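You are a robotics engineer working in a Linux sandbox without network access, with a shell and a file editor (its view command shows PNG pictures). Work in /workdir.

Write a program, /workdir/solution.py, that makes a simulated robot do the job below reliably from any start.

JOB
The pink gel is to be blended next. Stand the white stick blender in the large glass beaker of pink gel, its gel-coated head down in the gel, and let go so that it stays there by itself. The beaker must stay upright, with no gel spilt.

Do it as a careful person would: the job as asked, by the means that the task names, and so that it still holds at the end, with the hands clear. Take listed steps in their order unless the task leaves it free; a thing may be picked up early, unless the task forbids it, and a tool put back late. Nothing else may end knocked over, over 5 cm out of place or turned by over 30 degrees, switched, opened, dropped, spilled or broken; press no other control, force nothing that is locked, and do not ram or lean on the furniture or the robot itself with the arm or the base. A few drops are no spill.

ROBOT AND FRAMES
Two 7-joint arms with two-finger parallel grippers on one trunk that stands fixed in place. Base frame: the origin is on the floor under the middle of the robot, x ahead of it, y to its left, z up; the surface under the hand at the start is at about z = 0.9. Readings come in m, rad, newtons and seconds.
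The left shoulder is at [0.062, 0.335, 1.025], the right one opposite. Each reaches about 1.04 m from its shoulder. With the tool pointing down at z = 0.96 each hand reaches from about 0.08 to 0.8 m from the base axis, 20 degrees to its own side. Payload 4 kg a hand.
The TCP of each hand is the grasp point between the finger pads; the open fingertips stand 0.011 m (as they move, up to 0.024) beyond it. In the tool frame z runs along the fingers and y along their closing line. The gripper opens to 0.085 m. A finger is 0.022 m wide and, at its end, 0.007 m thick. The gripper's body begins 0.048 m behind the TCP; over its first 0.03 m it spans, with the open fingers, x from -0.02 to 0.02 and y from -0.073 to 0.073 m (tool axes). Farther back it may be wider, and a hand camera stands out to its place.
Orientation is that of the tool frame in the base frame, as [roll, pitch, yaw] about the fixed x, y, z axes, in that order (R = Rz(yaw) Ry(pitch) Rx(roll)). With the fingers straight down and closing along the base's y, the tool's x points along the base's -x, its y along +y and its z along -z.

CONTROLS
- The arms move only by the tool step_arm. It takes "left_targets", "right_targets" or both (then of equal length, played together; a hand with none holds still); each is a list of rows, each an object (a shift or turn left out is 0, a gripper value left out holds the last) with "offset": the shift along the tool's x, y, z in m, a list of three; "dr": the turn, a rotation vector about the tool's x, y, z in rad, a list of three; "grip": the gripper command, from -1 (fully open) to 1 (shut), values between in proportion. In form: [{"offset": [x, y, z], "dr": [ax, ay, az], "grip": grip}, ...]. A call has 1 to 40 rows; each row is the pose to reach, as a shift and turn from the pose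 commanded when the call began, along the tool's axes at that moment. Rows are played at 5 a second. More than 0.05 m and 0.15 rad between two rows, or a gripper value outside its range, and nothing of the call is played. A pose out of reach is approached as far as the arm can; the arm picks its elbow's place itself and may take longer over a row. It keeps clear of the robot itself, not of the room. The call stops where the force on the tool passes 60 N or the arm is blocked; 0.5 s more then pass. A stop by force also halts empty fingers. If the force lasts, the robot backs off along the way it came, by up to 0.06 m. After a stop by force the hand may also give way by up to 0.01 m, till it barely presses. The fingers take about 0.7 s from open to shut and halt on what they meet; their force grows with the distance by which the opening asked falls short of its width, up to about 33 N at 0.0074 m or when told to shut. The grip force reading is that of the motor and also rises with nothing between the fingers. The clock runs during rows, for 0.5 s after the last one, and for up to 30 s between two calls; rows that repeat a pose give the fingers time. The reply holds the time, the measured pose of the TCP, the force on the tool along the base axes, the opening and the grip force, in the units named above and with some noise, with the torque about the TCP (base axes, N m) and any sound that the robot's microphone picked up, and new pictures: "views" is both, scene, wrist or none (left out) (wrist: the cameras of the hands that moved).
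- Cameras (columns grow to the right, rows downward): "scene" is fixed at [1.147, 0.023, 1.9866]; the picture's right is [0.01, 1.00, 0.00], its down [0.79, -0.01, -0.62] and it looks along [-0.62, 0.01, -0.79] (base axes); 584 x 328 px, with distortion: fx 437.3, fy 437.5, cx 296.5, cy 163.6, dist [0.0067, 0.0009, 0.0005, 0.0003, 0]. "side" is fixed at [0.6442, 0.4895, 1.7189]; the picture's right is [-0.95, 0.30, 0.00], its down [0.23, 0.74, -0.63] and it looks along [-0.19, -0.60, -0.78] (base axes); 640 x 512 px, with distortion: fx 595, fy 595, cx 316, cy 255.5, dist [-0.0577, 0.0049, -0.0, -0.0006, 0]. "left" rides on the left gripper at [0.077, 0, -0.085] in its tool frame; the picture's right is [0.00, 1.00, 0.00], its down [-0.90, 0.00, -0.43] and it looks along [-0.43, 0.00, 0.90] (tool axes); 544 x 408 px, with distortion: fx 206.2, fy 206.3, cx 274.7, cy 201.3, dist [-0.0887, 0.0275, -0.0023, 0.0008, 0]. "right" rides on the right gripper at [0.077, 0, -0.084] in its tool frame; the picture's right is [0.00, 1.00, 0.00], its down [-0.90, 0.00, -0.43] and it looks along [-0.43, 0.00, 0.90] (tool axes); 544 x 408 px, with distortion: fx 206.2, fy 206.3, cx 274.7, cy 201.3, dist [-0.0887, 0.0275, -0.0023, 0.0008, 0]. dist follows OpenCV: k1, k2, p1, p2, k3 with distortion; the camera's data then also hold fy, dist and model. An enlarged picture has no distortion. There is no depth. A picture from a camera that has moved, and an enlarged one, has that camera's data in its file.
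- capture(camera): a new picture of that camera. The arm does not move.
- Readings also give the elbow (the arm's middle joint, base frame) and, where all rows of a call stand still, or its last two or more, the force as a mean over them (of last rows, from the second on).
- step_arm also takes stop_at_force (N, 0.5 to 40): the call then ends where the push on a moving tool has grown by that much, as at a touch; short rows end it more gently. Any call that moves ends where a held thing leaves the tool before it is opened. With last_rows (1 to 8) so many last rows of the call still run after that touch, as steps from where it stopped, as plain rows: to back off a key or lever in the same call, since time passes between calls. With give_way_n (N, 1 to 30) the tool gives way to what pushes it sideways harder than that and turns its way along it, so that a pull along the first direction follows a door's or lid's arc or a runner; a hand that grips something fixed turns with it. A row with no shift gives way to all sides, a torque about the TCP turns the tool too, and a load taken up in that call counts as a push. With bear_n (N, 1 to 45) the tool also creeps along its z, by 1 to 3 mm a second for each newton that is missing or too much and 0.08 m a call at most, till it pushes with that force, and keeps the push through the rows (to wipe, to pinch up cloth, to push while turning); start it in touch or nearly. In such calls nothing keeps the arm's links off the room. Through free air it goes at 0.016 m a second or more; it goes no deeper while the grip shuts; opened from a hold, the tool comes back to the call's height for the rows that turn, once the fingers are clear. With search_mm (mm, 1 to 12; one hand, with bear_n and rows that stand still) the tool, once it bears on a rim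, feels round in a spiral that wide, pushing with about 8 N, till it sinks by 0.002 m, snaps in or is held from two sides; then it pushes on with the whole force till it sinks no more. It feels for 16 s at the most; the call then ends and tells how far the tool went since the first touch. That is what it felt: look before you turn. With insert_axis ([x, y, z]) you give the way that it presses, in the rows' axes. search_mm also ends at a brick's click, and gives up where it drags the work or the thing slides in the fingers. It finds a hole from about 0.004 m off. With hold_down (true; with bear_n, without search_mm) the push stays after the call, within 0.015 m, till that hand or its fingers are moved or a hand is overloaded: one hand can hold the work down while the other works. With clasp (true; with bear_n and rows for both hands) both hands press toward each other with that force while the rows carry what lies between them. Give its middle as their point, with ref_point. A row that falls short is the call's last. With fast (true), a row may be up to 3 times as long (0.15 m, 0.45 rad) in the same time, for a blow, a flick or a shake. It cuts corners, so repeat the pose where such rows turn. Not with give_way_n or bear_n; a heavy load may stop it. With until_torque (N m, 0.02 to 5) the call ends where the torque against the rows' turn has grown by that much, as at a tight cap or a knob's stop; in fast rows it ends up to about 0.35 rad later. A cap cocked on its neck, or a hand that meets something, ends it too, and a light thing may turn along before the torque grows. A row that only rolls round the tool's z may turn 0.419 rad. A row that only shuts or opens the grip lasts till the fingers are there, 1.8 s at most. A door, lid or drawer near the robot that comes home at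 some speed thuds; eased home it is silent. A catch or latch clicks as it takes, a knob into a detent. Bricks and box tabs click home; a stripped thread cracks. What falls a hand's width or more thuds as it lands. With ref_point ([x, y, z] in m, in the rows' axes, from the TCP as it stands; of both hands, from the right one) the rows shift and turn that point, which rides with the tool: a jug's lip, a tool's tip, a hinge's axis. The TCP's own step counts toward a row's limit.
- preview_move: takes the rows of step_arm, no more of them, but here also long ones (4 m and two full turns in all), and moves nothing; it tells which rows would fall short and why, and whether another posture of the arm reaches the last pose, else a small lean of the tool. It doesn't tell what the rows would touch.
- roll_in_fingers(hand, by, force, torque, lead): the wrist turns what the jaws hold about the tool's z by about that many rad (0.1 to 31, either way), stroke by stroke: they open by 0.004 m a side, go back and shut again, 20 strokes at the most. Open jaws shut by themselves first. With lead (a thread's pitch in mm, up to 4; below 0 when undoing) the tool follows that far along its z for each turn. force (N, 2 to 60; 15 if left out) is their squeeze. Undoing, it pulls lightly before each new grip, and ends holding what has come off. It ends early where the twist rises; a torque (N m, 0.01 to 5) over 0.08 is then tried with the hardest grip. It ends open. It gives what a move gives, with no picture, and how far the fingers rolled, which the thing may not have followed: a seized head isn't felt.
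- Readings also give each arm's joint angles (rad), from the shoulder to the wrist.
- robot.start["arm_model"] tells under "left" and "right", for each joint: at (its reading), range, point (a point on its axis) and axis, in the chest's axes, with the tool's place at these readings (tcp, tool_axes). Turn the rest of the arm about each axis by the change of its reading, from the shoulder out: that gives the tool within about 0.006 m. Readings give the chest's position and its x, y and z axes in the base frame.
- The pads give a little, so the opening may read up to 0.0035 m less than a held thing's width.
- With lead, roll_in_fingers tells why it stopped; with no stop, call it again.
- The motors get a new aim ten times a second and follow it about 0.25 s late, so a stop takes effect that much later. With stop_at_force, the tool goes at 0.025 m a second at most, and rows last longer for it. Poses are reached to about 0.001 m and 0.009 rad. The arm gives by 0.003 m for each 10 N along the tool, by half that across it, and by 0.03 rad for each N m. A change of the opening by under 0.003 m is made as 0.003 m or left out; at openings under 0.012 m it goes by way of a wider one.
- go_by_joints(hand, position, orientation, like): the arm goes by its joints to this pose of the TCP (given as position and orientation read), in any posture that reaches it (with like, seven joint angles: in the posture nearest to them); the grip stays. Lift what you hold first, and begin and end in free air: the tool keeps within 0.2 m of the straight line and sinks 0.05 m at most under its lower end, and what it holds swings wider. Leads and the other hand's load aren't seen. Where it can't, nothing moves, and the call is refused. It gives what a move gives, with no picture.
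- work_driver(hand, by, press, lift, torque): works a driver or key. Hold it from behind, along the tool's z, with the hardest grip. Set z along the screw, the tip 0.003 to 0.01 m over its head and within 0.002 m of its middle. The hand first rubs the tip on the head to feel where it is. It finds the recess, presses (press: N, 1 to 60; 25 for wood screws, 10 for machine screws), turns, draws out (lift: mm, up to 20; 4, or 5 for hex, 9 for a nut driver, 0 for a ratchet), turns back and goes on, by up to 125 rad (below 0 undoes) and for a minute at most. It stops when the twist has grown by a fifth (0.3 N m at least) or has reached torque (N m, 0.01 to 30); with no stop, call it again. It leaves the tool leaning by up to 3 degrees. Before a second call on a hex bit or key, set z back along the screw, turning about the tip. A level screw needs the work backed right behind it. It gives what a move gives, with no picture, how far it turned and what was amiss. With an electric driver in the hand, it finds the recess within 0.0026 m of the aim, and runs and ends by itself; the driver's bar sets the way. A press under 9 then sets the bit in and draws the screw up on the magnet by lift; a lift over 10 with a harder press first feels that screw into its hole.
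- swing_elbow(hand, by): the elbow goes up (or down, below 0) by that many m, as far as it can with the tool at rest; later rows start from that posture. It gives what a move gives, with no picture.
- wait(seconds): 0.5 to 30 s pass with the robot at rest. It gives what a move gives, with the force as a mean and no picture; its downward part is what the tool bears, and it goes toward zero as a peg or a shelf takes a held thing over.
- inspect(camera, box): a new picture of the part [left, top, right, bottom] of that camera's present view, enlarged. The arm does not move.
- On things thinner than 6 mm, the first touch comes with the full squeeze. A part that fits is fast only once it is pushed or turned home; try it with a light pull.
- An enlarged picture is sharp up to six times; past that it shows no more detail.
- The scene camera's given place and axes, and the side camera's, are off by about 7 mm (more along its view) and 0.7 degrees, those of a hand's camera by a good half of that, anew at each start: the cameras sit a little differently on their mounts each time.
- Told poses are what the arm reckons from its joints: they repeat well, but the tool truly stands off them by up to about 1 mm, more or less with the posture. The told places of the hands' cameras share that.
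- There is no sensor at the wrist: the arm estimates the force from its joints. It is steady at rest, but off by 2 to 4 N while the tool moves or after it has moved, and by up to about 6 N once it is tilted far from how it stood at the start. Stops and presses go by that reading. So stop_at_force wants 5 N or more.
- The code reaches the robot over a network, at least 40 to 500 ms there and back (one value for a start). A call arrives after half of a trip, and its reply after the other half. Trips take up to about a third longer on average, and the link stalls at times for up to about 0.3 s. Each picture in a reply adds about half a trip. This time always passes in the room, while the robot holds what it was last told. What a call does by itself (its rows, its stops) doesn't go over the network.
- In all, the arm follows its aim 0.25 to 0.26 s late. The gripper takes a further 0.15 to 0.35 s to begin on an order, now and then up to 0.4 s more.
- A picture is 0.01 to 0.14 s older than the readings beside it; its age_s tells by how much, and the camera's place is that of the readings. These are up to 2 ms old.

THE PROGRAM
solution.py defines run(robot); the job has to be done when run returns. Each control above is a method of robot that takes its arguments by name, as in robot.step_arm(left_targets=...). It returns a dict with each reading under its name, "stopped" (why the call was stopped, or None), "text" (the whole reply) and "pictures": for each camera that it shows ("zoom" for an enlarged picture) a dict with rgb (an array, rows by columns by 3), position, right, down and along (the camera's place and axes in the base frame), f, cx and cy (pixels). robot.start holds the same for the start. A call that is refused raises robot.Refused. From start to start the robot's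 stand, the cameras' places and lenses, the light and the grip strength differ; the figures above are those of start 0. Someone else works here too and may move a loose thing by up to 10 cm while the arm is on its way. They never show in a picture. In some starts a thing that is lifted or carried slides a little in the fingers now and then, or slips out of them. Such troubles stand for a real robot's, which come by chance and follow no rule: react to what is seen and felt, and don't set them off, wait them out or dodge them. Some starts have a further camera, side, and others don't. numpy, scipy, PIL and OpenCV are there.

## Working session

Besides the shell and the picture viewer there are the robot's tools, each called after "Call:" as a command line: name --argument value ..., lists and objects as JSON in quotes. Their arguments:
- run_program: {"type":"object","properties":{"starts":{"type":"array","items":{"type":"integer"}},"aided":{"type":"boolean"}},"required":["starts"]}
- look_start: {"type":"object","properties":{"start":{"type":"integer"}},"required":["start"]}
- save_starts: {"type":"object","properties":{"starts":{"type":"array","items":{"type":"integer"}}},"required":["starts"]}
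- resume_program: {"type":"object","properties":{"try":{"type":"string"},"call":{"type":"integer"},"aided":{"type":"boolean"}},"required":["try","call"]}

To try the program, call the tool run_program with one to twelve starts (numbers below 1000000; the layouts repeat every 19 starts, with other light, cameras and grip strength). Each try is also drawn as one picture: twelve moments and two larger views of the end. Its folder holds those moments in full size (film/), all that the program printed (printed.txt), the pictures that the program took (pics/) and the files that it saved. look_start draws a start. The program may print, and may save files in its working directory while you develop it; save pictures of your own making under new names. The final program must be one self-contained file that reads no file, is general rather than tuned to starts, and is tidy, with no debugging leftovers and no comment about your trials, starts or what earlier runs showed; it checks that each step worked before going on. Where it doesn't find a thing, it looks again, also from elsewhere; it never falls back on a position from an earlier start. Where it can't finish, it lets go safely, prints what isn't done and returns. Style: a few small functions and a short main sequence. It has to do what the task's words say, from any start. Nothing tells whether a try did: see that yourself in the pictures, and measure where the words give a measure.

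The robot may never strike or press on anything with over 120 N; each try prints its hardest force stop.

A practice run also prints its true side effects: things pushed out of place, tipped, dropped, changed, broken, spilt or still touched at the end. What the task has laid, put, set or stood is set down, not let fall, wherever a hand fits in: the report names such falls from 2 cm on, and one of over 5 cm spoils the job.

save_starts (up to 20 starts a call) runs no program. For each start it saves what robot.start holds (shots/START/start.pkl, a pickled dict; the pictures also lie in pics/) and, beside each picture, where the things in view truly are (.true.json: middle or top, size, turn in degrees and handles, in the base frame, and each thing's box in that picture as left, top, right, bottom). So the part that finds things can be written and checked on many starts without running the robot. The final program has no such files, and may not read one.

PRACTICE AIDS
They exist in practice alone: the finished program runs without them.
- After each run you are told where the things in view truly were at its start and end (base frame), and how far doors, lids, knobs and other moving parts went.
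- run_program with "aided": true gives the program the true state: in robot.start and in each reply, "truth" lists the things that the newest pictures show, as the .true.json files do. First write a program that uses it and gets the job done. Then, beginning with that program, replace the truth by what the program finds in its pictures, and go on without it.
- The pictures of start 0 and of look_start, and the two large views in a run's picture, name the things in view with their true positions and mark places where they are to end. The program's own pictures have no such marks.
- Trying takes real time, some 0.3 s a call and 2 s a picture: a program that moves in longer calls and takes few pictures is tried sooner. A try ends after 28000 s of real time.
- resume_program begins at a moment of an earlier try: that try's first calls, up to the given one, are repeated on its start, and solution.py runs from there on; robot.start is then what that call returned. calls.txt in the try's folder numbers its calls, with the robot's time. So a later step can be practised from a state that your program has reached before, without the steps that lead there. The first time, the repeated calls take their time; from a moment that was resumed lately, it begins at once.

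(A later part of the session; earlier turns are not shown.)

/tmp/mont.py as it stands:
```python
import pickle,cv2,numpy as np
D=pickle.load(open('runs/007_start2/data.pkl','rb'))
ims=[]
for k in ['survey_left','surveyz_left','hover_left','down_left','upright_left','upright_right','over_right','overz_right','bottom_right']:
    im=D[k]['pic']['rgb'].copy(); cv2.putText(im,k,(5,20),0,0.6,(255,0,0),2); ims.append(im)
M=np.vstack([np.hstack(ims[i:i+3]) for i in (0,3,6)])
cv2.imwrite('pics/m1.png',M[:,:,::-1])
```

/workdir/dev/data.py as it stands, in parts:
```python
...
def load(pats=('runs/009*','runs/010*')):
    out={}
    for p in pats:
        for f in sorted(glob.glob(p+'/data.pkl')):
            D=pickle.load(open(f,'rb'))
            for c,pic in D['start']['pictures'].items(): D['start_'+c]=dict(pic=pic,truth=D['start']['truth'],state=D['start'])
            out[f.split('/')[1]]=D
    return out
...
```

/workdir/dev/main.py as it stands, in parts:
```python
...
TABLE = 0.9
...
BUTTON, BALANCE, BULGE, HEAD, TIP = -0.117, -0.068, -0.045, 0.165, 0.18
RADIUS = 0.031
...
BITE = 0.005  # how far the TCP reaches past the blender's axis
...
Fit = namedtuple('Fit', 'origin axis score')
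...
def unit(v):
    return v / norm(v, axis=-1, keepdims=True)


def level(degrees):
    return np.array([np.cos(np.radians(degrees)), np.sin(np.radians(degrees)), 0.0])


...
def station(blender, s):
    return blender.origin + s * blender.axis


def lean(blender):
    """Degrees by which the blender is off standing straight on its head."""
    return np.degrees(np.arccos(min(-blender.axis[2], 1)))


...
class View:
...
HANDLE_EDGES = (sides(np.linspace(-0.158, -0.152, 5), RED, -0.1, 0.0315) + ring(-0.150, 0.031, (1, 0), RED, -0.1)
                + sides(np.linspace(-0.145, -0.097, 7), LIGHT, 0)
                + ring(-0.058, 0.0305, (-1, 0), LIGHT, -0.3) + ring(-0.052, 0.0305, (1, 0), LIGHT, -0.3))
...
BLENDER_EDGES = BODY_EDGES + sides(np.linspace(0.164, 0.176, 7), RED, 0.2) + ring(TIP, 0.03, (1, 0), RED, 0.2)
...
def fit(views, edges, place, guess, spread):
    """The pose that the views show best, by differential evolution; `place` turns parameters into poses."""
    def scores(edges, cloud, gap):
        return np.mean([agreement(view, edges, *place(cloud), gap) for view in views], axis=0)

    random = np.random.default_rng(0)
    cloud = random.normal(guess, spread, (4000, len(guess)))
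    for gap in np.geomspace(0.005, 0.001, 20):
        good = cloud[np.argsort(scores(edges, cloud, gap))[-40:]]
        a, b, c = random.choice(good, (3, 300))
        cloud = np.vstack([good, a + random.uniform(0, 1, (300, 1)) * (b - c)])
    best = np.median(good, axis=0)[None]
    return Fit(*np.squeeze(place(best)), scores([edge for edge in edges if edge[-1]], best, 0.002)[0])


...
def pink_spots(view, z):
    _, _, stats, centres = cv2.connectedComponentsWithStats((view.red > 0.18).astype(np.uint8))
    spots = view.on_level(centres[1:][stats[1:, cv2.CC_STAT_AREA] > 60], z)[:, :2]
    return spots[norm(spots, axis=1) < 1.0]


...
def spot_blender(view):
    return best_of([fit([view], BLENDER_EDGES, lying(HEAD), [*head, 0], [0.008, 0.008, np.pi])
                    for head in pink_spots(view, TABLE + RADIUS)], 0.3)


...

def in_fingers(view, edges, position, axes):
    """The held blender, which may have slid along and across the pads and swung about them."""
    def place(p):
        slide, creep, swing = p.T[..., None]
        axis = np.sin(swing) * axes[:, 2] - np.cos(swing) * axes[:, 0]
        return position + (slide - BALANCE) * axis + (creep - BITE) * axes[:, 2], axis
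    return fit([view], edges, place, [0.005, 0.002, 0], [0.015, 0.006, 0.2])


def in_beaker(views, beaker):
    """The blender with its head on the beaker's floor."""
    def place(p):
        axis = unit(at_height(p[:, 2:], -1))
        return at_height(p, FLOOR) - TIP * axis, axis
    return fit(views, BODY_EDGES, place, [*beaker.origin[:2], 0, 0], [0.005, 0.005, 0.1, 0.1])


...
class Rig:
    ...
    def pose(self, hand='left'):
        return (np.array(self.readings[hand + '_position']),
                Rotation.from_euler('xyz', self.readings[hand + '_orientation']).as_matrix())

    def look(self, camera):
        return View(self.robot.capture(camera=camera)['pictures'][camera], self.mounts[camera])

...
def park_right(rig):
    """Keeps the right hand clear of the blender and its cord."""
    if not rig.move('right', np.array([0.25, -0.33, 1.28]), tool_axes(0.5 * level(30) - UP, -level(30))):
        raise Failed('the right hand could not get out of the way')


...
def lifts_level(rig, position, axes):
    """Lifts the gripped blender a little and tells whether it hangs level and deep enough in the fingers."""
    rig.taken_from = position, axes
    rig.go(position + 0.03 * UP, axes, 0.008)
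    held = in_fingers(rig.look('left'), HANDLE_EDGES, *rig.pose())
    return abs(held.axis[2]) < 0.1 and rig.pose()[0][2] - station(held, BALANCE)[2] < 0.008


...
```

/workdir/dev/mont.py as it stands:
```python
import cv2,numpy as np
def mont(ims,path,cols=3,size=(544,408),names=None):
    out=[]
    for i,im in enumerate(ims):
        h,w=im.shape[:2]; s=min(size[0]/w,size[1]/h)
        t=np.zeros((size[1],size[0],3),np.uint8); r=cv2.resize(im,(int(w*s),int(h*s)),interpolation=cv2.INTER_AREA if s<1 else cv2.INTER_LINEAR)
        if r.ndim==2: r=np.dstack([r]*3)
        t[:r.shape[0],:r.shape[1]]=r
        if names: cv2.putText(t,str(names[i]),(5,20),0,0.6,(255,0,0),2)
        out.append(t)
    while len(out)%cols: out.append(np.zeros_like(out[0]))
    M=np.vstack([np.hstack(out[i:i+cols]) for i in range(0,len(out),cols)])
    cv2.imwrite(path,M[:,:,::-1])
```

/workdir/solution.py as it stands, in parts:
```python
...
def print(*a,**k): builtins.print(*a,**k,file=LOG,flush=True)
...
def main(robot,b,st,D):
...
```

```bash
cd /workdir && python3 - <<'E'
s=open('dev/main.py').read()
s=s.replace("def scores(edges, cloud, gap):","def scores(cloud, gap):").replace("np.argsort(scores(edges, cloud, gap))","np.argsort(scores(cloud, gap))").replace("scores([edge for edge in edges if edge[-1]], best, 0.002)[0])","scores(best, 0.002)[0])")
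s=s.replace("for head in pink_spots(view, TABLE + RADIUS)], 0.3)","for head in pink_spots(view, TABLE + RADIUS)], 0.35)")
old=s[s.index("def in_fingers"):s.index("def in_beaker")]
new='''def in_fingers(views, edges, position, axes, play=0.0):
    """The held blender, which may have slid along and across the pads and swung about them."""
    def place(p):
        slide, creep, swing, aside = p.T[..., None]
        axis = np.sin(swing) * axes[:, 2] - np.cos(swing) * axes[:, 0]
        return position + (slide - BALANCE) * axis + (creep - BITE) * axes[:, 2] + aside * axes[:, 1], axis
    return fit(views, edges, place, [0.005, 0.002, 0, 0], [0.012, 0.005, 0.15, play])


'''
s=s.replace(old,new)
s=s.replace("in_fingers(rig.look('left'), HANDLE_EDGES, *rig.pose())","in_fingers([rig.look('left'), rig.look('right')], BLENDER_EDGES, *rig.pose(), play=0.002)")
s=s.replace("in_fingers(view, edges, position, axes)","in_fingers([view], edges, position, axes)")
open('dev/main.py','w').write(s)
E
cat > dev/harness.py <<'E'


# ================= development harness (not part of the final program)
import pickle, builtins, traceback
LOG = open('log.txt', 'w'); CALLS = []; TRUE = {}
def log(*a): builtins.print(*a, file=LOG, flush=True)
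def r4(x): return np.round(np.array(x, float), 4).tolist()
def mm(x): return np.round(np.array(x) * 1e3, 1).tolist()
class Spy:
    def __init__(s, robot): s._r = robot; s.start = robot.start; s.Refused = robot.Refused; s.note(robot.start); CALLS.append(('start', {}, robot.start))
    def note(s, r):
        T = {t['name']: t for t in r.get('truth') or []}
        if not r.get('pictures'): return
        if 'stick blender' in T:
            ax = next((-np.array(T[n]['axis']) for n in ('blender speed switch', 'beater disc') if n in T), None)
            if ax is not None: TRUE['B'] = Fit(np.array(T['stick blender']['centre']), unit(ax), r.get('time'))
        if 'large glass beaker' in T:
            k = T['large glass beaker']; TRUE['K'] = np.array(k['centre']) + 0.0065 * level(k['yaw'])
    def __getattr__(s, n):
        def f(**kw):
            r = getattr(s._r, n)(**kw); s.note(r); CALLS.append((n, kw, r))
            if n == 'step_arm':
                h = 'left' if 'left_targets' in kw else 'right'
                log(len(CALLS) - 1, 't%.1f' % r['time'], h, len(kw[h + '_targets']), r[h + '_position'], 'F', r[h + '_wrist_force'], 'op', r[h + '_opening'], r[h + '_grasp_force'], r['stopped'], 'J', np.round(r[h + '_joint angles'], 1).tolist())
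            else: log(len(CALLS) - 1, n, kw)
            return r
        return f
def wrap(name, report):
    f = globals()[name]
    def g(*a, **k):
        r = f(*a, **k)
        try: log('     >', name, report(r, *a, **k))
        except Exception as e: log('     >', name, r, repr(e))
        return r
    globals()[name] = g
def rep_b(r, *a, **k):
    if r is None: return None
    t = TRUE['B']; return 'score %.2f lean %.1f errgrip %s errtip %s errang %.1f' % (r.score, lean(r), mm(station(r, BALANCE) - station(t, BALANCE)), mm(station(r, TIP) - station(t, TIP)), np.degrees(norm(r.axis - t.axis)))
def rep_h(r, views, edges, p, R, **k):
    t = TRUE['B']; d = R.T @ (station(t, BALANCE) - p)
    return rep_b(r) + ' TRUEhold %s swing %.1f tip %s' % (mm(d), np.degrees(t.axis @ R[:, 2]), r4(station(t, TIP)))
wrap('spot_blender', rep_b); wrap('in_beaker', rep_b); wrap('in_fingers', rep_h)
wrap('spot_beaker', lambda r, *a: r and 'score %.2f err %s' % (r.score, mm((r.origin - TRUE['K'])[:2])))
wrap('mount_error', lambda r, *a: (mm(r[:3]), np.round(np.degrees(r[3:]), 2)))
for n in ('still_there', 'button_roll', 'lifts_level', 'close_on', 'stands'): wrap(n, lambda r, *a: r)
_run = run
def run(robot):
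    try: _run(Spy(robot))
    except Exception: builtins.print(traceback.format_exc()[-800:])
    finally: pickle.dump(CALLS, open('calls.pkl', 'wb'))
E
cat dev/main.py dev/harness.py > solution.py
```

```text
(no output)
```

Call:
run_program --starts '[3]' --aided true

```text
start 3: the program ran to its end; ended at 78 s after 44 calls; force stops 0; side effects: none; picture: runs/011_start3/film.png
truly, at the start (base frame, m): stick blender middle [0.444, 0.084, 0.931], turned 171.0 degrees; large glass beaker middle [0.65, -0.006, 0.97], turned 90.0 degrees; blender speed switch middle [0.433, 0.011, 0.961], slid to 0.0 (shut 0.0, open 0.013); blender run button middle [0.426, -0.032, 0.96], slid to -0.0 (shut 0.0, open 0.003); beater disc middle [0.47, 0.251, 0.931], turned to -0.0 degrees (shut 0.0, open 360.0); silicone spatula middle [0.607, -0.071, 0.912], turned 16.0 degrees
truly, at the end (base frame, m): stick blender middle [0.65, 0.001, 1.09], turned -151.0 degrees; large glass beaker middle [0.65, -0.006, 0.97], turned 90.0 degrees; blender speed switch middle [0.635, 0.027, 1.165], slid to -0.0 (shut 0.0, open 0.013); blender run button middle [0.636, 0.026, 1.208], slid to -0.0 (shut 0.0, open 0.003); beater disc middle [0.65, 0.001, 0.922], turned to -0.0 degrees (shut 0.0, open 360.0); silicone mat middle [0.655, 0.014, 0.903], turned 92.0 degrees; silicone spatula middle [0.607, -0.071, 0.912], turned 16.0 degrees; cream jar lid middle [0.785, 0.3, 0.949], turned 100.0 degrees; cream jar middle [0.785, 0.3, 0.926], turned 100.0 degrees; cream jar lid middle [0.71, 0.395, 0.949], turned 160.0 degrees; cream jar middle [0.71, 0.395, 0.926], turned 160.0 degrees; blender cord middle [0.611, -0.369, 1.052]; cream jar lid middle [0.805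, 0.425, 0.949], turned 120.0 degrees
truly, parts that move: blender speed switch slides from 0 (shut) to 13 (open) mm: 0 at the start, 0 to 0 on the way, -0 at the end; blender run button slides from 0 (shut) to 3 (open) mm: -0 at the start, -0 to -0 on the way, -0 at the end; beater disc turns from 0 (shut) to 360 (open) degrees: -0 at the start, -0 to -0 on the way, -0 at the end; digital scale tare button slides from 0 (shut) to 2 (open) mm: -0 at the start, -0 to -0 on the way, -0 at the end
Done: the blender stands in the gel.
```

```bash
cd /workdir && cat runs/011_start3/log.txt | cut -c1-200
```

```text
1 t2.2 right 4 [0.469, -0.1602, 1.2211] F [-0.6, 1.2, -0.3] op 0.0853 0.1 None J [0.4, 0.4, 0.0, 0.8, -0.0, 1.9, 2.8]
2 capture {'camera': 'right'}
3 t5.1 right 11 [0.5407, -0.2404, 1.1592] F [-0.3, 1.5, 1.3] op 0.0853 0.1 None J [0.3, 0.4, 0.3, 0.9, -0.1, 1.8, 1.7]
4 capture {'camera': 'right'}
5 t8.8 right 11 [0.4403, -0.1994, 1.1593] F [-0.1, 0.3, -0.2] op 0.0853 0.0 None J [0.7, 0.2, 0.6, 1.3, -0.1, 1.7, 0.1]
6 capture {'camera': 'right'}
     > mount_error ([-1.0, 3.1, -1.3], array([-0.15, -0.21, -0.2 ]))
7 t14.7 right 23 [0.2504, -0.3303, 1.2813] F [1.3, 1.8, 0.0] op 0.0853 0.0 None J [0.1, -0.5, 0.3, 1.5, -0.1, 1.7, -2.6]
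8 t16.1 left 4 [0.4705, 0.1603, 1.2198] F [0.7, -1.5, -0.4] op 0.0853 0.1 None J [0.4, 0.4, -0.0, 0.8, -0.0, 1.9, 2.8]
9 capture {'camera': 'left'}
10 t19.1 left 11 [0.5399, 0.2398, 1.1601] F [-1.0, 0.5, -1.2] op 0.0853 0.1 None J [0.3, 0.4, 0.3, 0.9, -0.1, 1.8, 1.7]
11 capture {'camera': 'left'}
12 t22.0 left 11 [0.4404, 0.1994, 1.16] F [2.9, 0.7, -1.9] op 0.0853 0.1 None J [0.7, 0.2, 0.5, 1.3, -0.1, 1.7, 0.1]
13 capture {'camera': 'left'}
     > mount_error ([-2.5, -1.5, -0.1], array([ 0.03, -0.16, -0.01]))
     > spot_beaker None
     > spot_beaker None
     > spot_beaker score 0.51 err [4.7, 0.2]
     > spot_blender score 0.56 lean 90.0 errgrip [1.2, -2.1, 0.0] errtip [1.8, -2.2, 0.0] errang 0.1
14 t26.5 left 11 [0.4343, 0.0147, 1.1016] F [0.6, 0.0, -1.6] op 0.0853 0.1 None J [0.8, 0.4, 0.2, 1.1, -0.1, 1.6, 1.1]
15 capture {'camera': 'left'}
     > spot_blender score 0.63 lean 90.0 errgrip [0.8, 0.1, 0.0] errtip [1.6, -0.1, 0.0] errang 0.2
     > button_roll 0.0
16 t32.6 left 24 [0.4351, 0.0158, 0.986] F [1.2, -0.8, 1.2] op 0.0853 0.1 None J [0.8, 0.5, 0.2, 1.4, -0.1, 1.2, 1.1]
17 capture {'camera': 'left'}
     > still_there True
18 t36.1 left 13 [0.4341, 0.0166, 0.9256] F [1.0, -0.5, 1.4] op 0.0853 0.1 None J [0.8, 0.5, 0.2, 1.5, -0.1, 1.1, 1.1]
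19 capture {'camera': 'left'}
     > still_there True
20 t38.8 left 6 [0.4336, 0.0167, 0.927] F [1.1, -1.5, 0.7] op 0.0595 29.1 None J [0.8, 0.5, 0.2, 1.5, -0.1, 1.1, 1.1]
     > close_on True
21 t40.2 left 4 [0.435, 0.0172, 0.9547] F [0.6, -0.9, -12.5] op 0.0595 28.8 None J [0.8, 0.5, 0.2, 1.5, -0.1, 1.1, 1.1]
22 capture {'camera': 'left'}
23 capture {'camera': 'right'}
     > in_fingers score 0.31 lean 89.2 errgrip [-0.4, -0.7, 1.5] errtip [0.8, -0.9, 0.4] errang 0.4 TRUEhold [-0.5, 0.3, -4.0] swing 0.3 tip [0.472, 0.263, 0.9562]
     > lifts_level True
24 t42.9 left 6 [0.4345, 0.0167, 1.099] F [1.2, -1.5, -9.1] op 0.0595 28.7 None J [0.8, 0.4, 0.2, 1.1, -0.1, 1.6, 1.1]
25 t45.2 left 8 [0.4351, 0.017, 1.2731] F [-0.1, -0.3, -9.4] op 0.0595 28.4 None J [0.3, 0.3, 0.1, 1.1, -0.8, 1.7, 1.4]
26 t48.2 left 8 [0.4333, 0.0163, 1.3372] F [-1.8, -0.3, -10.6] op 0.0595 29.3 None J [0.1, 0.3, 0.1, 1.6, -1.5, 1.7, 1.9]
27 t51.3 left 9 [0.6549, 0.0007, 1.3382] F [-0.1, 0.2, -8.6] op 0.0595 29.0 None J [0.2, 0.3, 0.1, 1.5, -1.8, 1.0, 1.9]
28 t53.6 right 5 [0.4137, -0.241, 1.3008] F [1.0, 1.1, 1.8] op 0.0853 0.0 None J [0.4, -0.3, 0.5, 1.6, -0.5, 1.2, -2.2]
29 capture {'camera': 'right'}
     > spot_beaker score 0.58 err [-1.2, -2.8]
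30 inspect {'camera': 'right', 'box': [244, 66, 306, 361]}
     > in_fingers score 0.52 lean 0.2 errgrip [0.7, 0.0, 2.2] errtip [1.3, -0.8, 2.2] errang 0.2 TRUEhold [0.0, 0.6, -3.7] swing -0.2 tip [0.653, 0.004, 1.09]
     > spot_beaker score 0.56 err [0.1, -0.8]
31 t56.1 left 3 [0.6514, -0.0032, 1.3035] F [0.6, 2.9, -7.1] op 0.0595 29.3 None J [0.2, 0.4, 0.1, 1.6, -1.9, 1.0, 2.0]
32 t56.9 right 1 [0.4096, -0.2396, 1.2996] F [1.1, 1.1, 0.8] op 0.0853 0.0 None J [0.4, -0.3, 0.4, 1.6, -0.5, 1.2, -2.2]
33 capture {'camera': 'right'}
     > spot_beaker score 0.57 err [-0.3, -2.9]
34 inspect {'camera': 'right', 'box': [244, 69, 304, 345]}
     > in_fingers score 0.53 lean 0.2 errgrip [1.0, -0.1, 2.3] errtip [0.2, -0.6, 2.3] errang 0.2 TRUEhold [-0.0, 0.8, -3.7] swing -0.0 tip [0.649, 0.0, 1.056]
     > spot_beaker score 0.55 err [1.0, 1.5]
35 t64.3 left 28 [0.6531, -0.0016, 1.1672] F [0.9, 4.3, -8.1] op 0.0595 28.5 None J [0.2, 0.5, 0.1, 1.8, -2.1, 1.2, 2.4]
36 t66.7 left 13 [0.6525, -0.0019, 1.1588] F [0.7, 0.9, -2.9] op 0.0595 28.9 stopped in row 9 (left hand): the force on the tool changed by as much as was asked; the commanded pose now lies on the row
37 t67.5 right 1 [0.411, -0.2382, 1.2997] F [1.9, -0.8, 1.2] op 0.0853 0.1 None J [0.4, -0.3, 0.5, 1.6, -0.5, 1.2, -2.2]
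38 capture {'camera': 'right'}
     > spot_beaker score 0.56 err [-0.1, -2.2]
39 inspect {'camera': 'right', 'box': [241, 68, 302, 270]}
     > in_fingers score 0.51 lean 0.8 errgrip [-0.1, -0.1, 2.8] errtip [-2.2, 2.4, 2.8] errang 0.8 TRUEhold [0.0, -0.1, -3.8] swing -0.2 tip [0.651, 0.002, 0.911]
     > spot_beaker score 0.57 err [2.6, 1.9]
40 t72.1 left 8 [0.6528, -0.002, 1.1579] F [-0.1, 1.2, -1.0] op 0.0853 0.0 None J [0.2, 0.6, 0.1, 1.8, -2.1, 1.2, 2.5]
41 t74.3 left 8 [0.5929, 0.1031, 1.1576] F [0.6, 1.3, -0.9] op 0.0853 0.1 None J [0.0, 0.5, 0.2, 2.0, -1.9, 1.4, 2.5]
42 capture {'camera': 'left'}
43 capture {'camera': 'right'}
     > spot_beaker score 0.46 err [4.9, -3.3]
     > spot_beaker score 0.56 err [-0.3, -2.1]
     > in_beaker score 0.52 lean 0.9 errgrip [1.4, -0.8, -0.0] errtip [-1.8, 1.0, -0.0] errang 0.9
     > stands True
44 t77.6 right 5 [0.2509, -0.3302, 1.2799] F [-1.2, 1.6, 0.5] op 0.0853 0.2 None J [0.1, -0.5, 0.3, 1.5, -0.2, 1.7, -2.6]
```

View /workdir/runs/011_start3/film.png

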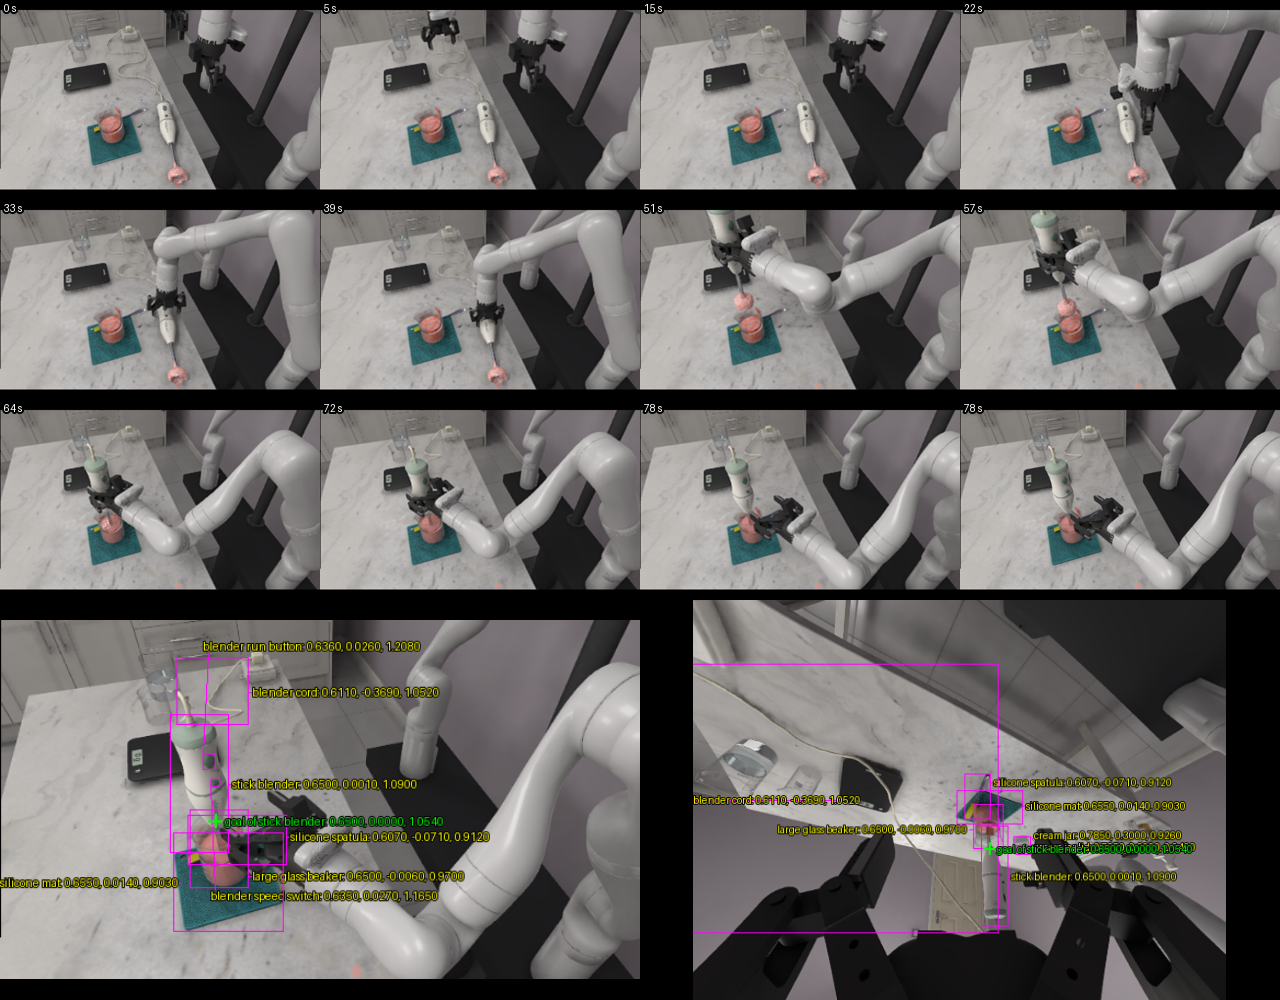

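```bash
cd /workdir && cat > dev/pics.py <<'E'
import pickle,sys; sys.path.insert(0,'/workdir/dev')
from mont import *
C=pickle.load(open(sys.argv[1]+'/calls.pkl','rb'))
ids=[int(x) for x in sys.argv[2:]]
mont([list(C[i][2]['pictures'].values())[0]['rgb'] for i in ids],'/workdir/pics/m1.png',names=ids,cols=min(4,len(ids)),size=(480,360))
E
python3 dev/pics.py runs/011_start3 19 22 23 29 30 39 42 43
```

```text
(no output)
```

View /workdir/pics/m1.png

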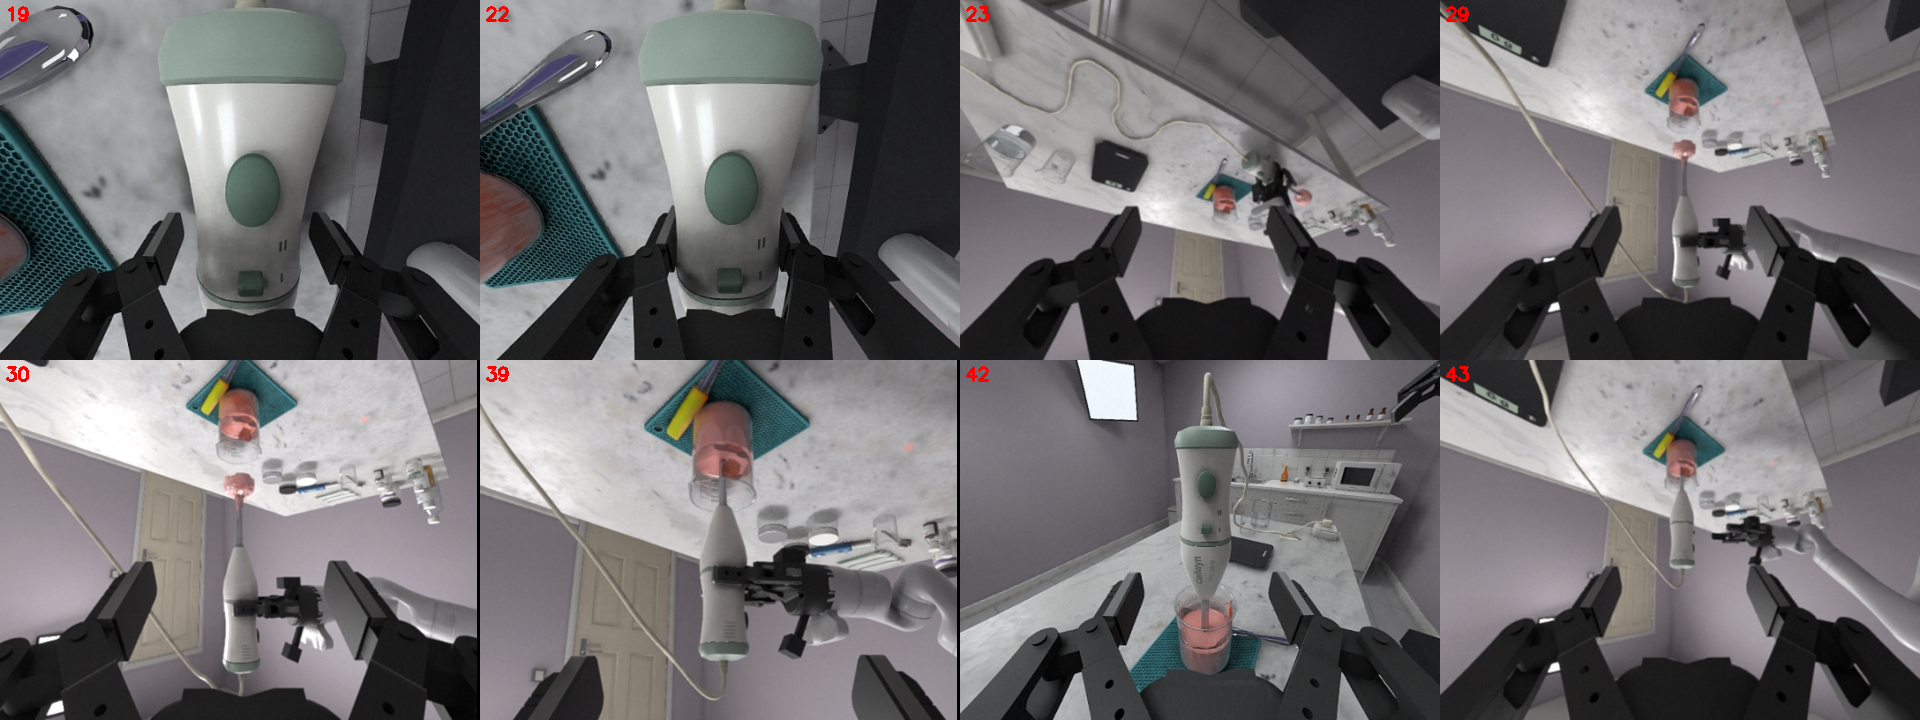

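```bash
cd /workdir && sed -i 's/tool_axes(0.5 \* level(30) - UP, -level(30))/tool_axes(0.7 * level(55) - UP, -level(55))/' dev/main.py && cat dev/main.py dev/harness.py > solution.py && cat > dev/brief.sh <<'E'
#!/bin/bash
for d in "$@"; do echo "== $d"; grep -E "in_fingers|in_beaker|False|stopped|spot_blender|button_roll" $d/log.txt | sed -e 's/errgrip \[[^]]*\] errtip/e/' -e 's/(left hand): the force on the tool changed by as much as was asked.*/touch/' -e 's/^ *> //' -e 's/ J \[.*//' | cut -c1-170; done
E
chmod +x dev/brief.sh
```

```text
(no output)
```

Call:
run_program --starts '[9,10,4,15,16]' --aided true

```text
start 9: the program ran to its end; ended at 90 s after 44 calls; force stops 0; side effects: none; picture: runs/012_start9/film.png
truly, at the start (base frame, m): stick blender middle [0.444, 0.084, 0.931], turned 171.0 degrees; large glass beaker middle [0.65, -0.006, 0.97], turned 90.0 degrees; blender run button middle [0.426, -0.032, 0.96], slid to -0.0 (shut 0.0, open 0.003); blender speed switch middle [0.433, 0.011, 0.961], slid to 0.0 (shut 0.0, open 0.013); silicone spatula middle [0.607, -0.071, 0.912], turned 16.0 degrees
truly, at the end (base frame, m): stick blender middle [0.649, -0.001, 1.09], turned -152.0 degrees; large glass beaker middle [0.65, -0.006, 0.97], turned 90.0 degrees; blender run button middle [0.635, 0.025, 1.208], slid to -0.0 (shut 0.0, open 0.003); blender speed switch middle [0.635, 0.026, 1.165], slid to -0.0 (shut 0.0, open 0.013); silicone mat middle [0.655, 0.014, 0.903], turned 92.0 degrees; silicone spatula middle [0.607, -0.071, 0.912], turned 15.0 degrees; cream jar lid middle [0.785, 0.3, 0.949], turned 100.0 degrees; cream jar middle [0.785, 0.3, 0.926], turned 100.0 degrees; cream jar lid middle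 [0.71, 0.395, 0.949], turned 160.0 degrees; cream jar middle [0.71, 0.395, 0.926], turned 160.0 degrees; blender cord middle [0.61, -0.368, 1.049]
truly, parts that move: blender run button slides from 0 (shut) to 3 (open) mm: -0 at the start, -0 to -0 on the way, -0 at the end; blender speed switch slides from 0 (shut) to 13 (open) mm: 0 at the start, 0 to 0 on the way, -0 at the end; digital scale tare button slides from 0 (shut) to 2 (open) mm: -0 at the start, -0 to -0 on the way, -0 at the end
Done: the blender stands in the gel.

start 10: the program ran to its end; ended at 81 s after 44 calls; force stops 0; side effects: none; picture: runs/012_start10/film.png
truly, at the start (base frame, m): stick blender middle [0.394, 0.084, 0.931], turned 171.0 degrees; large glass beaker middle [0.6, -0.006, 0.97], turned 90.0 degrees; blender run button middle [0.376, -0.032, 0.96], slid to -0.0 (shut 0.0, open 0.003); blender speed switch middle [0.383, 0.011, 0.961], slid to 0.0 (shut 0.0, open 0.013); beater disc middle [0.42, 0.251, 0.931], turned to -0.0 degrees (shut 0.0, open 360.0); silicone spatula middle [0.557, -0.071, 0.912], turned 16.0 degrees; silicone mat middle [0.605, 0.014, 0.903], turned 92.0 degrees
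truly, at the end (base frame, m): stick blender middle [0.599, -0.003, 1.09], turned -151.0 degrees; large glass beaker middle [0.6, -0.006, 0.97], turned 90.0 degrees; blender speed switch middle [0.584, 0.023, 1.165], slid to -0.0 (shut 0.0, open 0.013); blender run button middle [0.585, 0.022, 1.208], slid to -0.0 (shut 0.0, open 0.003); beater disc middle [0.599, -0.003, 0.922], turned to 0.0 degrees (shut 0.0, open 360.0); silicone mat middle [0.605, 0.014, 0.903], turned 92.0 degrees; silicone spatula middle [0.557, -0.071, 0.912], turned 16.0 degrees; cream jar lid middle [0.735, 0.3, 0.949], turned 100.0 degrees; cream jar middle [0.735, 0.3, 0.926], turned 100.0 degrees; cream jar lid middle [0.66, 0.395, 0.949], turned 160.0 degrees; blender cord middle [0.561, -0.371, 1.051]; cream jar middle [0.66, 0.395, 0.926], turned 160.0 degrees; cream jar lid middle [0.755, 0.425, 0.949], turned 120.0 degrees
truly, parts that move: blender run button slides from 0 (shut) to 3 (open) mm: -0 at the start, -0 to -0 on the way, -0 at the end; blender speed switch slides from 0 (shut) to 13 (open) mm: 0 at the start, 0 to 0 on the way, -0 at the end; beater disc turns from 0 (shut) to 360 (open) degrees: -0 at the start, -0 to -0 on the way, 0 at the end; digital scale tare button slides from 0 (shut) to 2 (open) mm: -0 at the start, -0 to -0 on the way, -0 at the end
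Done: the blender stands in the gel.

start 4: the program ran to its end; ended at 75 s after 44 calls; force stops 0; side effects: none; picture: runs/012_start4/film.png
truly, at the start (base frame, m): stick blender middle [0.394, 0.084, 0.931], turned 171.0 degrees; large glass beaker middle [0.6, -0.006, 0.97], turned 90.0 degrees; blender speed switch middle [0.383, 0.011, 0.961], slid to 0.0 (shut 0.0, open 0.013); blender run button middle [0.376, -0.032, 0.96], slid to -0.0 (shut 0.0, open 0.003); beater disc middle [0.42, 0.251, 0.931], turned to -0.0 degrees (shut 0.0, open 360.0); silicone spatula middle [0.557, -0.071, 0.912], turned 16.0 degrees; silicone mat middle [0.605, 0.014, 0.903], turned 92.0 degrees; blender cord middle [0.437, -0.463, 0.908]
truly, at the end (base frame, m): stick blender middle [0.602, 0.002, 1.09], turned -151.0 degrees; large glass beaker middle [0.6, -0.006, 0.97], turned 90.0 degrees; blender speed switch middle [0.588, 0.028, 1.165], slid to -0.0 (shut 0.0, open 0.013); blender run button middle [0.588, 0.027, 1.208], slid to -0.0 (shut 0.0, open 0.003); beater disc middle [0.603, 0.002, 0.922], turned to 0.0 degrees (shut 0.0, open 360.0); silicone mat middle [0.605, 0.014, 0.903], turned 92.0 degrees; silicone spatula middle [0.557, -0.071, 0.912], turned 16.0 degrees; cream jar lid middle [0.735, 0.3, 0.949], turned 100.0 degrees; cream jar middle [0.735, 0.3, 0.926], turned 100.0 degrees; cream jar lid middle [0.66, 0.395, 0.949], turned 160.0 degrees; blender cord middle [0.562, -0.369, 1.052]; cream jar middle [0.66, 0.395, 0.926], turned 160.0 degrees; cream jar lid middle [0.755, 0.425, 0.949], turned 120.0 degrees
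truly, parts that move: blender speed switch slides from 0 (shut) to 13 (open) mm: 0 at the start, 0 to 0 on the way, -0 at the end; blender run button slides from 0 (shut) to 3 (open) mm: -0 at the start, -0 to -0 on the way, -0 at the end; beater disc turns from 0 (shut) to 360 (open) degrees: -0 at the start, -0 to -0 on the way, 0 at the end; digital scale tare button slides from 0 (shut) to 2 (open) mm: -0 at the start, -0 to -0 on the way, -0 at the end
Done: the blender stands in the gel.

start 15: the program ran to its end; ended at 74 s after 44 calls; force stops 0; side effects: none; picture: runs/012_start15/film.png
truly, at the start (base frame, m): stick blender middle [0.394, 0.034, 0.931], turned 171.0 degrees; large glass beaker middle [0.6, -0.056, 0.97], turned 90.0 degrees; blender run button middle [0.376, -0.082, 0.96], slid to -0.0 (shut 0.0, open 0.003); beater disc middle [0.42, 0.201, 0.931], turned to -0.0 degrees (shut 0.0, open 360.0); blender speed switch middle [0.383, -0.039, 0.961], slid to 0.0 (shut 0.0, open 0.013); silicone spatula middle [0.557, -0.121, 0.912], turned 16.0 degrees; silicone mat middle [0.605, -0.036, 0.903], turned 92.0 degrees
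truly, at the end (base frame, m): stick blender middle [0.602, -0.048, 1.09], turned -150.0 degrees; large glass beaker middle [0.6, -0.056, 0.97], turned 90.0 degrees; blender speed switch middle [0.587, -0.022, 1.165], slid to -0.0 (shut 0.0, open 0.013); blender run button middle [0.588, -0.023, 1.208], slid to -0.0 (shut 0.0, open 0.003); beater disc middle [0.602, -0.048, 0.922], turned to -0.0 degrees (shut 0.0, open 360.0); silicone mat middle [0.605, -0.036, 0.903], turned 92.0 degrees; silicone spatula middle [0.557, -0.121, 0.912], turned 16.0 degrees; cream jar lid middle [0.735, 0.25, 0.949], turned 100.0 degrees; cream jar middle [0.735, 0.25, 0.926], turned 100.0 degrees; cream jar lid middle [0.66, 0.345, 0.949], turned 160.0 degrees; cream jar middle [0.66, 0.345, 0.926], turned 160.0 degrees; blender cord middle [0.562, -0.419, 1.052]; cream jar lid middle [0.755, 0.375, 0.949], turned 120.0 degrees
truly, parts that move: blender run button slides from 0 (shut) to 3 (open) mm: -0 at the start, -0 to -0 on the way, -0 at the end; beater disc turns from 0 (shut) to 360 (open) degrees: -0 at the start, -0 to -0 on the way, -0 at the end; blender speed switch slides from 0 (shut) to 13 (open) mm: 0 at the start, 0 to 0 on the way, -0 at the end; digital scale tare button slides from 0 (shut) to 2 (open) mm: -0 at the start, -0 to -0 on the way, -0 at the end
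Done: the blender stands in the gel.

start 16: the program ran to its end; ended at 73 s after 44 calls; force stops 0; side effects: none; picture: runs/012_start16/film.png
truly, at the start (base frame, m): stick blender middle [0.394, 0.084, 0.931], turned 171.0 degrees; large glass beaker middle [0.6, -0.006, 0.97], turned 90.0 degrees; blender run button middle [0.376, -0.032, 0.96], slid to -0.0 (shut 0.0, open 0.003); blender speed switch middle [0.383, 0.011, 0.961], slid to 0.0 (shut 0.0, open 0.013); silicone spatula middle [0.557, -0.071, 0.912], turned 16.0 degrees; silicone mat middle [0.605, 0.014, 0.903], turned 92.0 degrees
truly, at the end (base frame, m): stick blender middle [0.599, -0.001, 1.09], turned -150.0 degrees; large glass beaker middle [0.6, -0.006, 0.97], turned 90.0 degrees; blender speed switch middle [0.584, 0.025, 1.165], slid to -0.0 (shut 0.0, open 0.013); blender run button middle [0.584, 0.024, 1.208], slid to -0.0 (shut 0.0, open 0.003); silicone mat middle [0.605, 0.014, 0.903], turned 92.0 degrees; silicone spatula middle [0.557, -0.071, 0.912], turned 16.0 degrees; cream jar lid middle [0.735, 0.3, 0.949], turned 100.0 degrees; cream jar middle [0.735, 0.3, 0.926], turned 100.0 degrees; cream jar lid middle [0.66, 0.395, 0.949], turned 160.0 degrees; blender cord middle [0.56, -0.37, 1.052]; cream jar middle [0.66, 0.395, 0.926], turned 160.0 degrees; cream jar lid middle [0.755, 0.425, 0.949], turned 120.0 degrees
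truly, parts that move: blender run button slides from 0 (shut) to 3 (open) mm: -0 at the start, -0 to -0 on the way, -0 at the end; blender speed switch slides from 0 (shut) to 13 (open) mm: 0 at the start, 0 to 0 on the way, -0 at the end; digital scale tare button slides from 0 (shut) to 2 (open) mm: -0 at the start, -0 to -0 on the way, -0 at the end
Done: the blender stands in the gel.
```

```bash
cd /workdir && dev/brief.sh runs/012*
```

```text
== runs/012_start10
spot_blender score 0.48 lean 90.0 e [-0.0, -1.9, 0.0] errang 0.3
spot_blender score 0.58 lean 90.0 e [0.4, -0.2, 0.0] errang 0.4
button_roll 0.0
in_fingers score 0.27 lean 86.3 e [1.9, -3.4, -21.2] errang 3.8 TRUEhold [-0.7, -1.0, -4.2] swing -0.3 tip [0.42, 0.263, 0.96]
in_fingers score 0.54 lean 0.2 e [1.6, 1.8, 1.6] errang 0.7 TRUEhold [-5.6, -0.5, -5.0] swing 0.3 tip [0.5972, 0.0002, 1.085]
in_fingers score 0.51 lean 0.2 e [2.7, 0.5, 1.2] errang 0.8 TRUEhold [-5.4, -0.8, -4.6] swing 0.2 tip [0.5982, -0.0018, 1.057]
36 t69.5 left 13 [0.6017, -0.005, 1.1645] F [-1.1, 3.4, -2.0] op 0.0587 23.9 stopped in row 9 touch
in_fingers score 0.52 lean 0.2 e [0.5, 3.3, 1.4] errang 1.0 TRUEhold [-5.5, -0.4, -6.1] swing 1.0 tip [0.599, -0.0036, 0.911]
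in_beaker score 0.44 lean 1.0 e [-2.8, 0.1, -0.0] errang 1.0
== runs/012_start15
spot_blender score 0.46 lean 90.0 e [-0.9, -1.5, 0.0] errang 0.2
spot_blender score 0.60 lean 90.0 e [0.3, 0.0, 0.0] errang 0.3
button_roll 0.0
in_fingers score 0.31 lean 89.5 e [-0.4, -0.0, 0.2] errang 0.6 TRUEhold [-2.4, -0.5, 0.2] swing 0.0 tip [0.421, 0.215, 0.956]
in_fingers score 0.59 lean 0.2 e [1.3, -1.1, 3.2] errang 0.4 TRUEhold [-6.8, -0.8, 3.8] swing -0.4 tip [0.5992, -0.05, 1.083]
in_fingers score 0.57 lean 0.1 e [1.8, -0.4, 3.8] errang 0.5 TRUEhold [-7.0, -0.2, 4.2] swing -0.4 tip [0.5992, -0.049, 1.055]
36 t63.5 left 13 [0.5997, -0.0453, 1.1655] F [0.2, -0.8, -3.7] op 0.0584 22.3 stopped in row 8 touch
in_fingers score 0.57 lean 0.6 e [-0.5, 2.7, 3.5] errang 0.6 TRUEhold [-7.5, -0.6, 3.4] swing -0.6 tip [0.602, -0.048, 0.91]
in_beaker score 0.49 lean 1.0 e [-3.9, -0.1, -0.0] errang 1.0
== runs/012_start16
spot_blender score 0.49 lean 90.0 e [0.8, -1.0, 0.0] errang 0.2
spot_blender score 0.59 lean 90.0 e [1.1, 0.6, 0.0] errang 0.3
button_roll 0.0
in_fingers score 0.31 lean 88.1 e [-2.1, 1.8, -5.4] errang 1.4 TRUEhold [0.8, 0.4, -3.8] swing 0.3 tip [0.4227, 0.2617, 0.9572]
in_fingers score 0.56 lean 0.5 e [-1.2, -1.4, 0.6] errang 0.5 TRUEhold [-1.8, 0.4, -4.4] swing 0.1 tip [0.6018, 0.007, 1.087]
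in_fingers score 0.56 lean 0.3 e [-0.4, -0.1, 1.6] errang 0.4 TRUEhold [-2.7, 1.1, -3.8] swing -0.1 tip [0.598, 0.0008, 1.057]
36 t63.0 left 13 [0.6009, -0.0038, 1.1611] F [-0.1, -3.3, -5.7] op 0.0592 39.9 stopped in row 10 touch
in_fingers score 0.54 lean 0.2 e [-1.3, 1.6, 0.7] errang 0.2 TRUEhold [-3.1, -0.3, -4.2] swing -0.0 tip [0.599, 0.0, 0.91]
in_beaker score 0.51 lean 0.6 e [-0.9, 1.5, 0.0] errang 0.6
== runs/012_start4
spot_blender score 0.50 lean 90.0 e [1.4, -0.7, 0.0] errang 0.3
spot_blender score 0.61 lean 90.0 e [2.6, 0.5, 0.0] errang 0.5
button_roll 0.0
in_fingers score 0.30 lean 93.2 e [4.4, 1.4, 20.8] errang 3.2 TRUEhold [0.6, 0.9, -3.5] swing -0.1 tip [0.421, 0.263, 0.96]
in_fingers score 0.59 lean 0.3 e [3.8, 1.5, 2.5] errang 0.6 TRUEhold [-1.6, 1.8, 2.9] swing -0.2 tip [0.5992, -0.0038, 1.09]
in_fingers score 0.57 lean 0.3 e [3.2, 1.4, 3.4] errang 0.6 TRUEhold [-2.5, 1.2, 3.6] swing -0.2 tip [0.6002, -0.0008, 1.053]
36 t63.9 left 13 [0.6023, 0.0062, 1.166] F [-0.5, -0.2, -3.2] op 0.058 44.9 stopped in row 6 touch
in_fingers score 0.59 lean 0.8 e [1.0, 3.6, 2.6] errang 0.8 TRUEhold [-7.0, 1.5, 3.9] swing -0.6 tip [0.603, 0.002, 0.911]
in_beaker score 0.53 lean 0.7 e [0.8, 0.5, 0.0] errang 0.7
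== runs/012_start9
spot_blender score 0.56 lean 90.0 e [1.2, -2.9, 0.0] errang 0.2
spot_blender score 0.63 lean 90.0 e [0.9, -0.6, 0.0] errang 0.2
button_roll 0.0
in_fingers score 0.28 lean 89.7 e [0.7, -0.5, 3.6] errang 0.3 TRUEhold [-2.4, -0.6, 1.2] swing 0.4 tip [0.472, 0.265, 0.9522]
in_fingers score 0.57 lean 12.4 e [2.3, -0.3, 1.7] errang 0.3 TRUEhold [-13.7, 0.4, 5.1] swing 12.0 tip [0.6789, -0.0521, 1.0822]
in_fingers score 0.60 lean 0.4 e [1.4, -0.5, 1.6] errang 0.2 TRUEhold [-13.5, 0.2, 4.9] swing 12.6 tip [0.651, -0.0008, 1.057]
36 t76.0 left 13 [0.6488, 0.003, 1.173] F [1.3, 1.2, -1.8] op 0.0576 32.1 stopped in row 10 touch
in_fingers score 0.63 lean 0.1 e [0.3, 3.1, 1.1] errang 0.7 TRUEhold [-13.1, 0.3, 5.6] swing 12.7 tip [0.65, -0.0018, 0.911]
in_beaker score 0.52 lean 0.7 e [-1.3, -0.9, -0.0] errang 0.7
```

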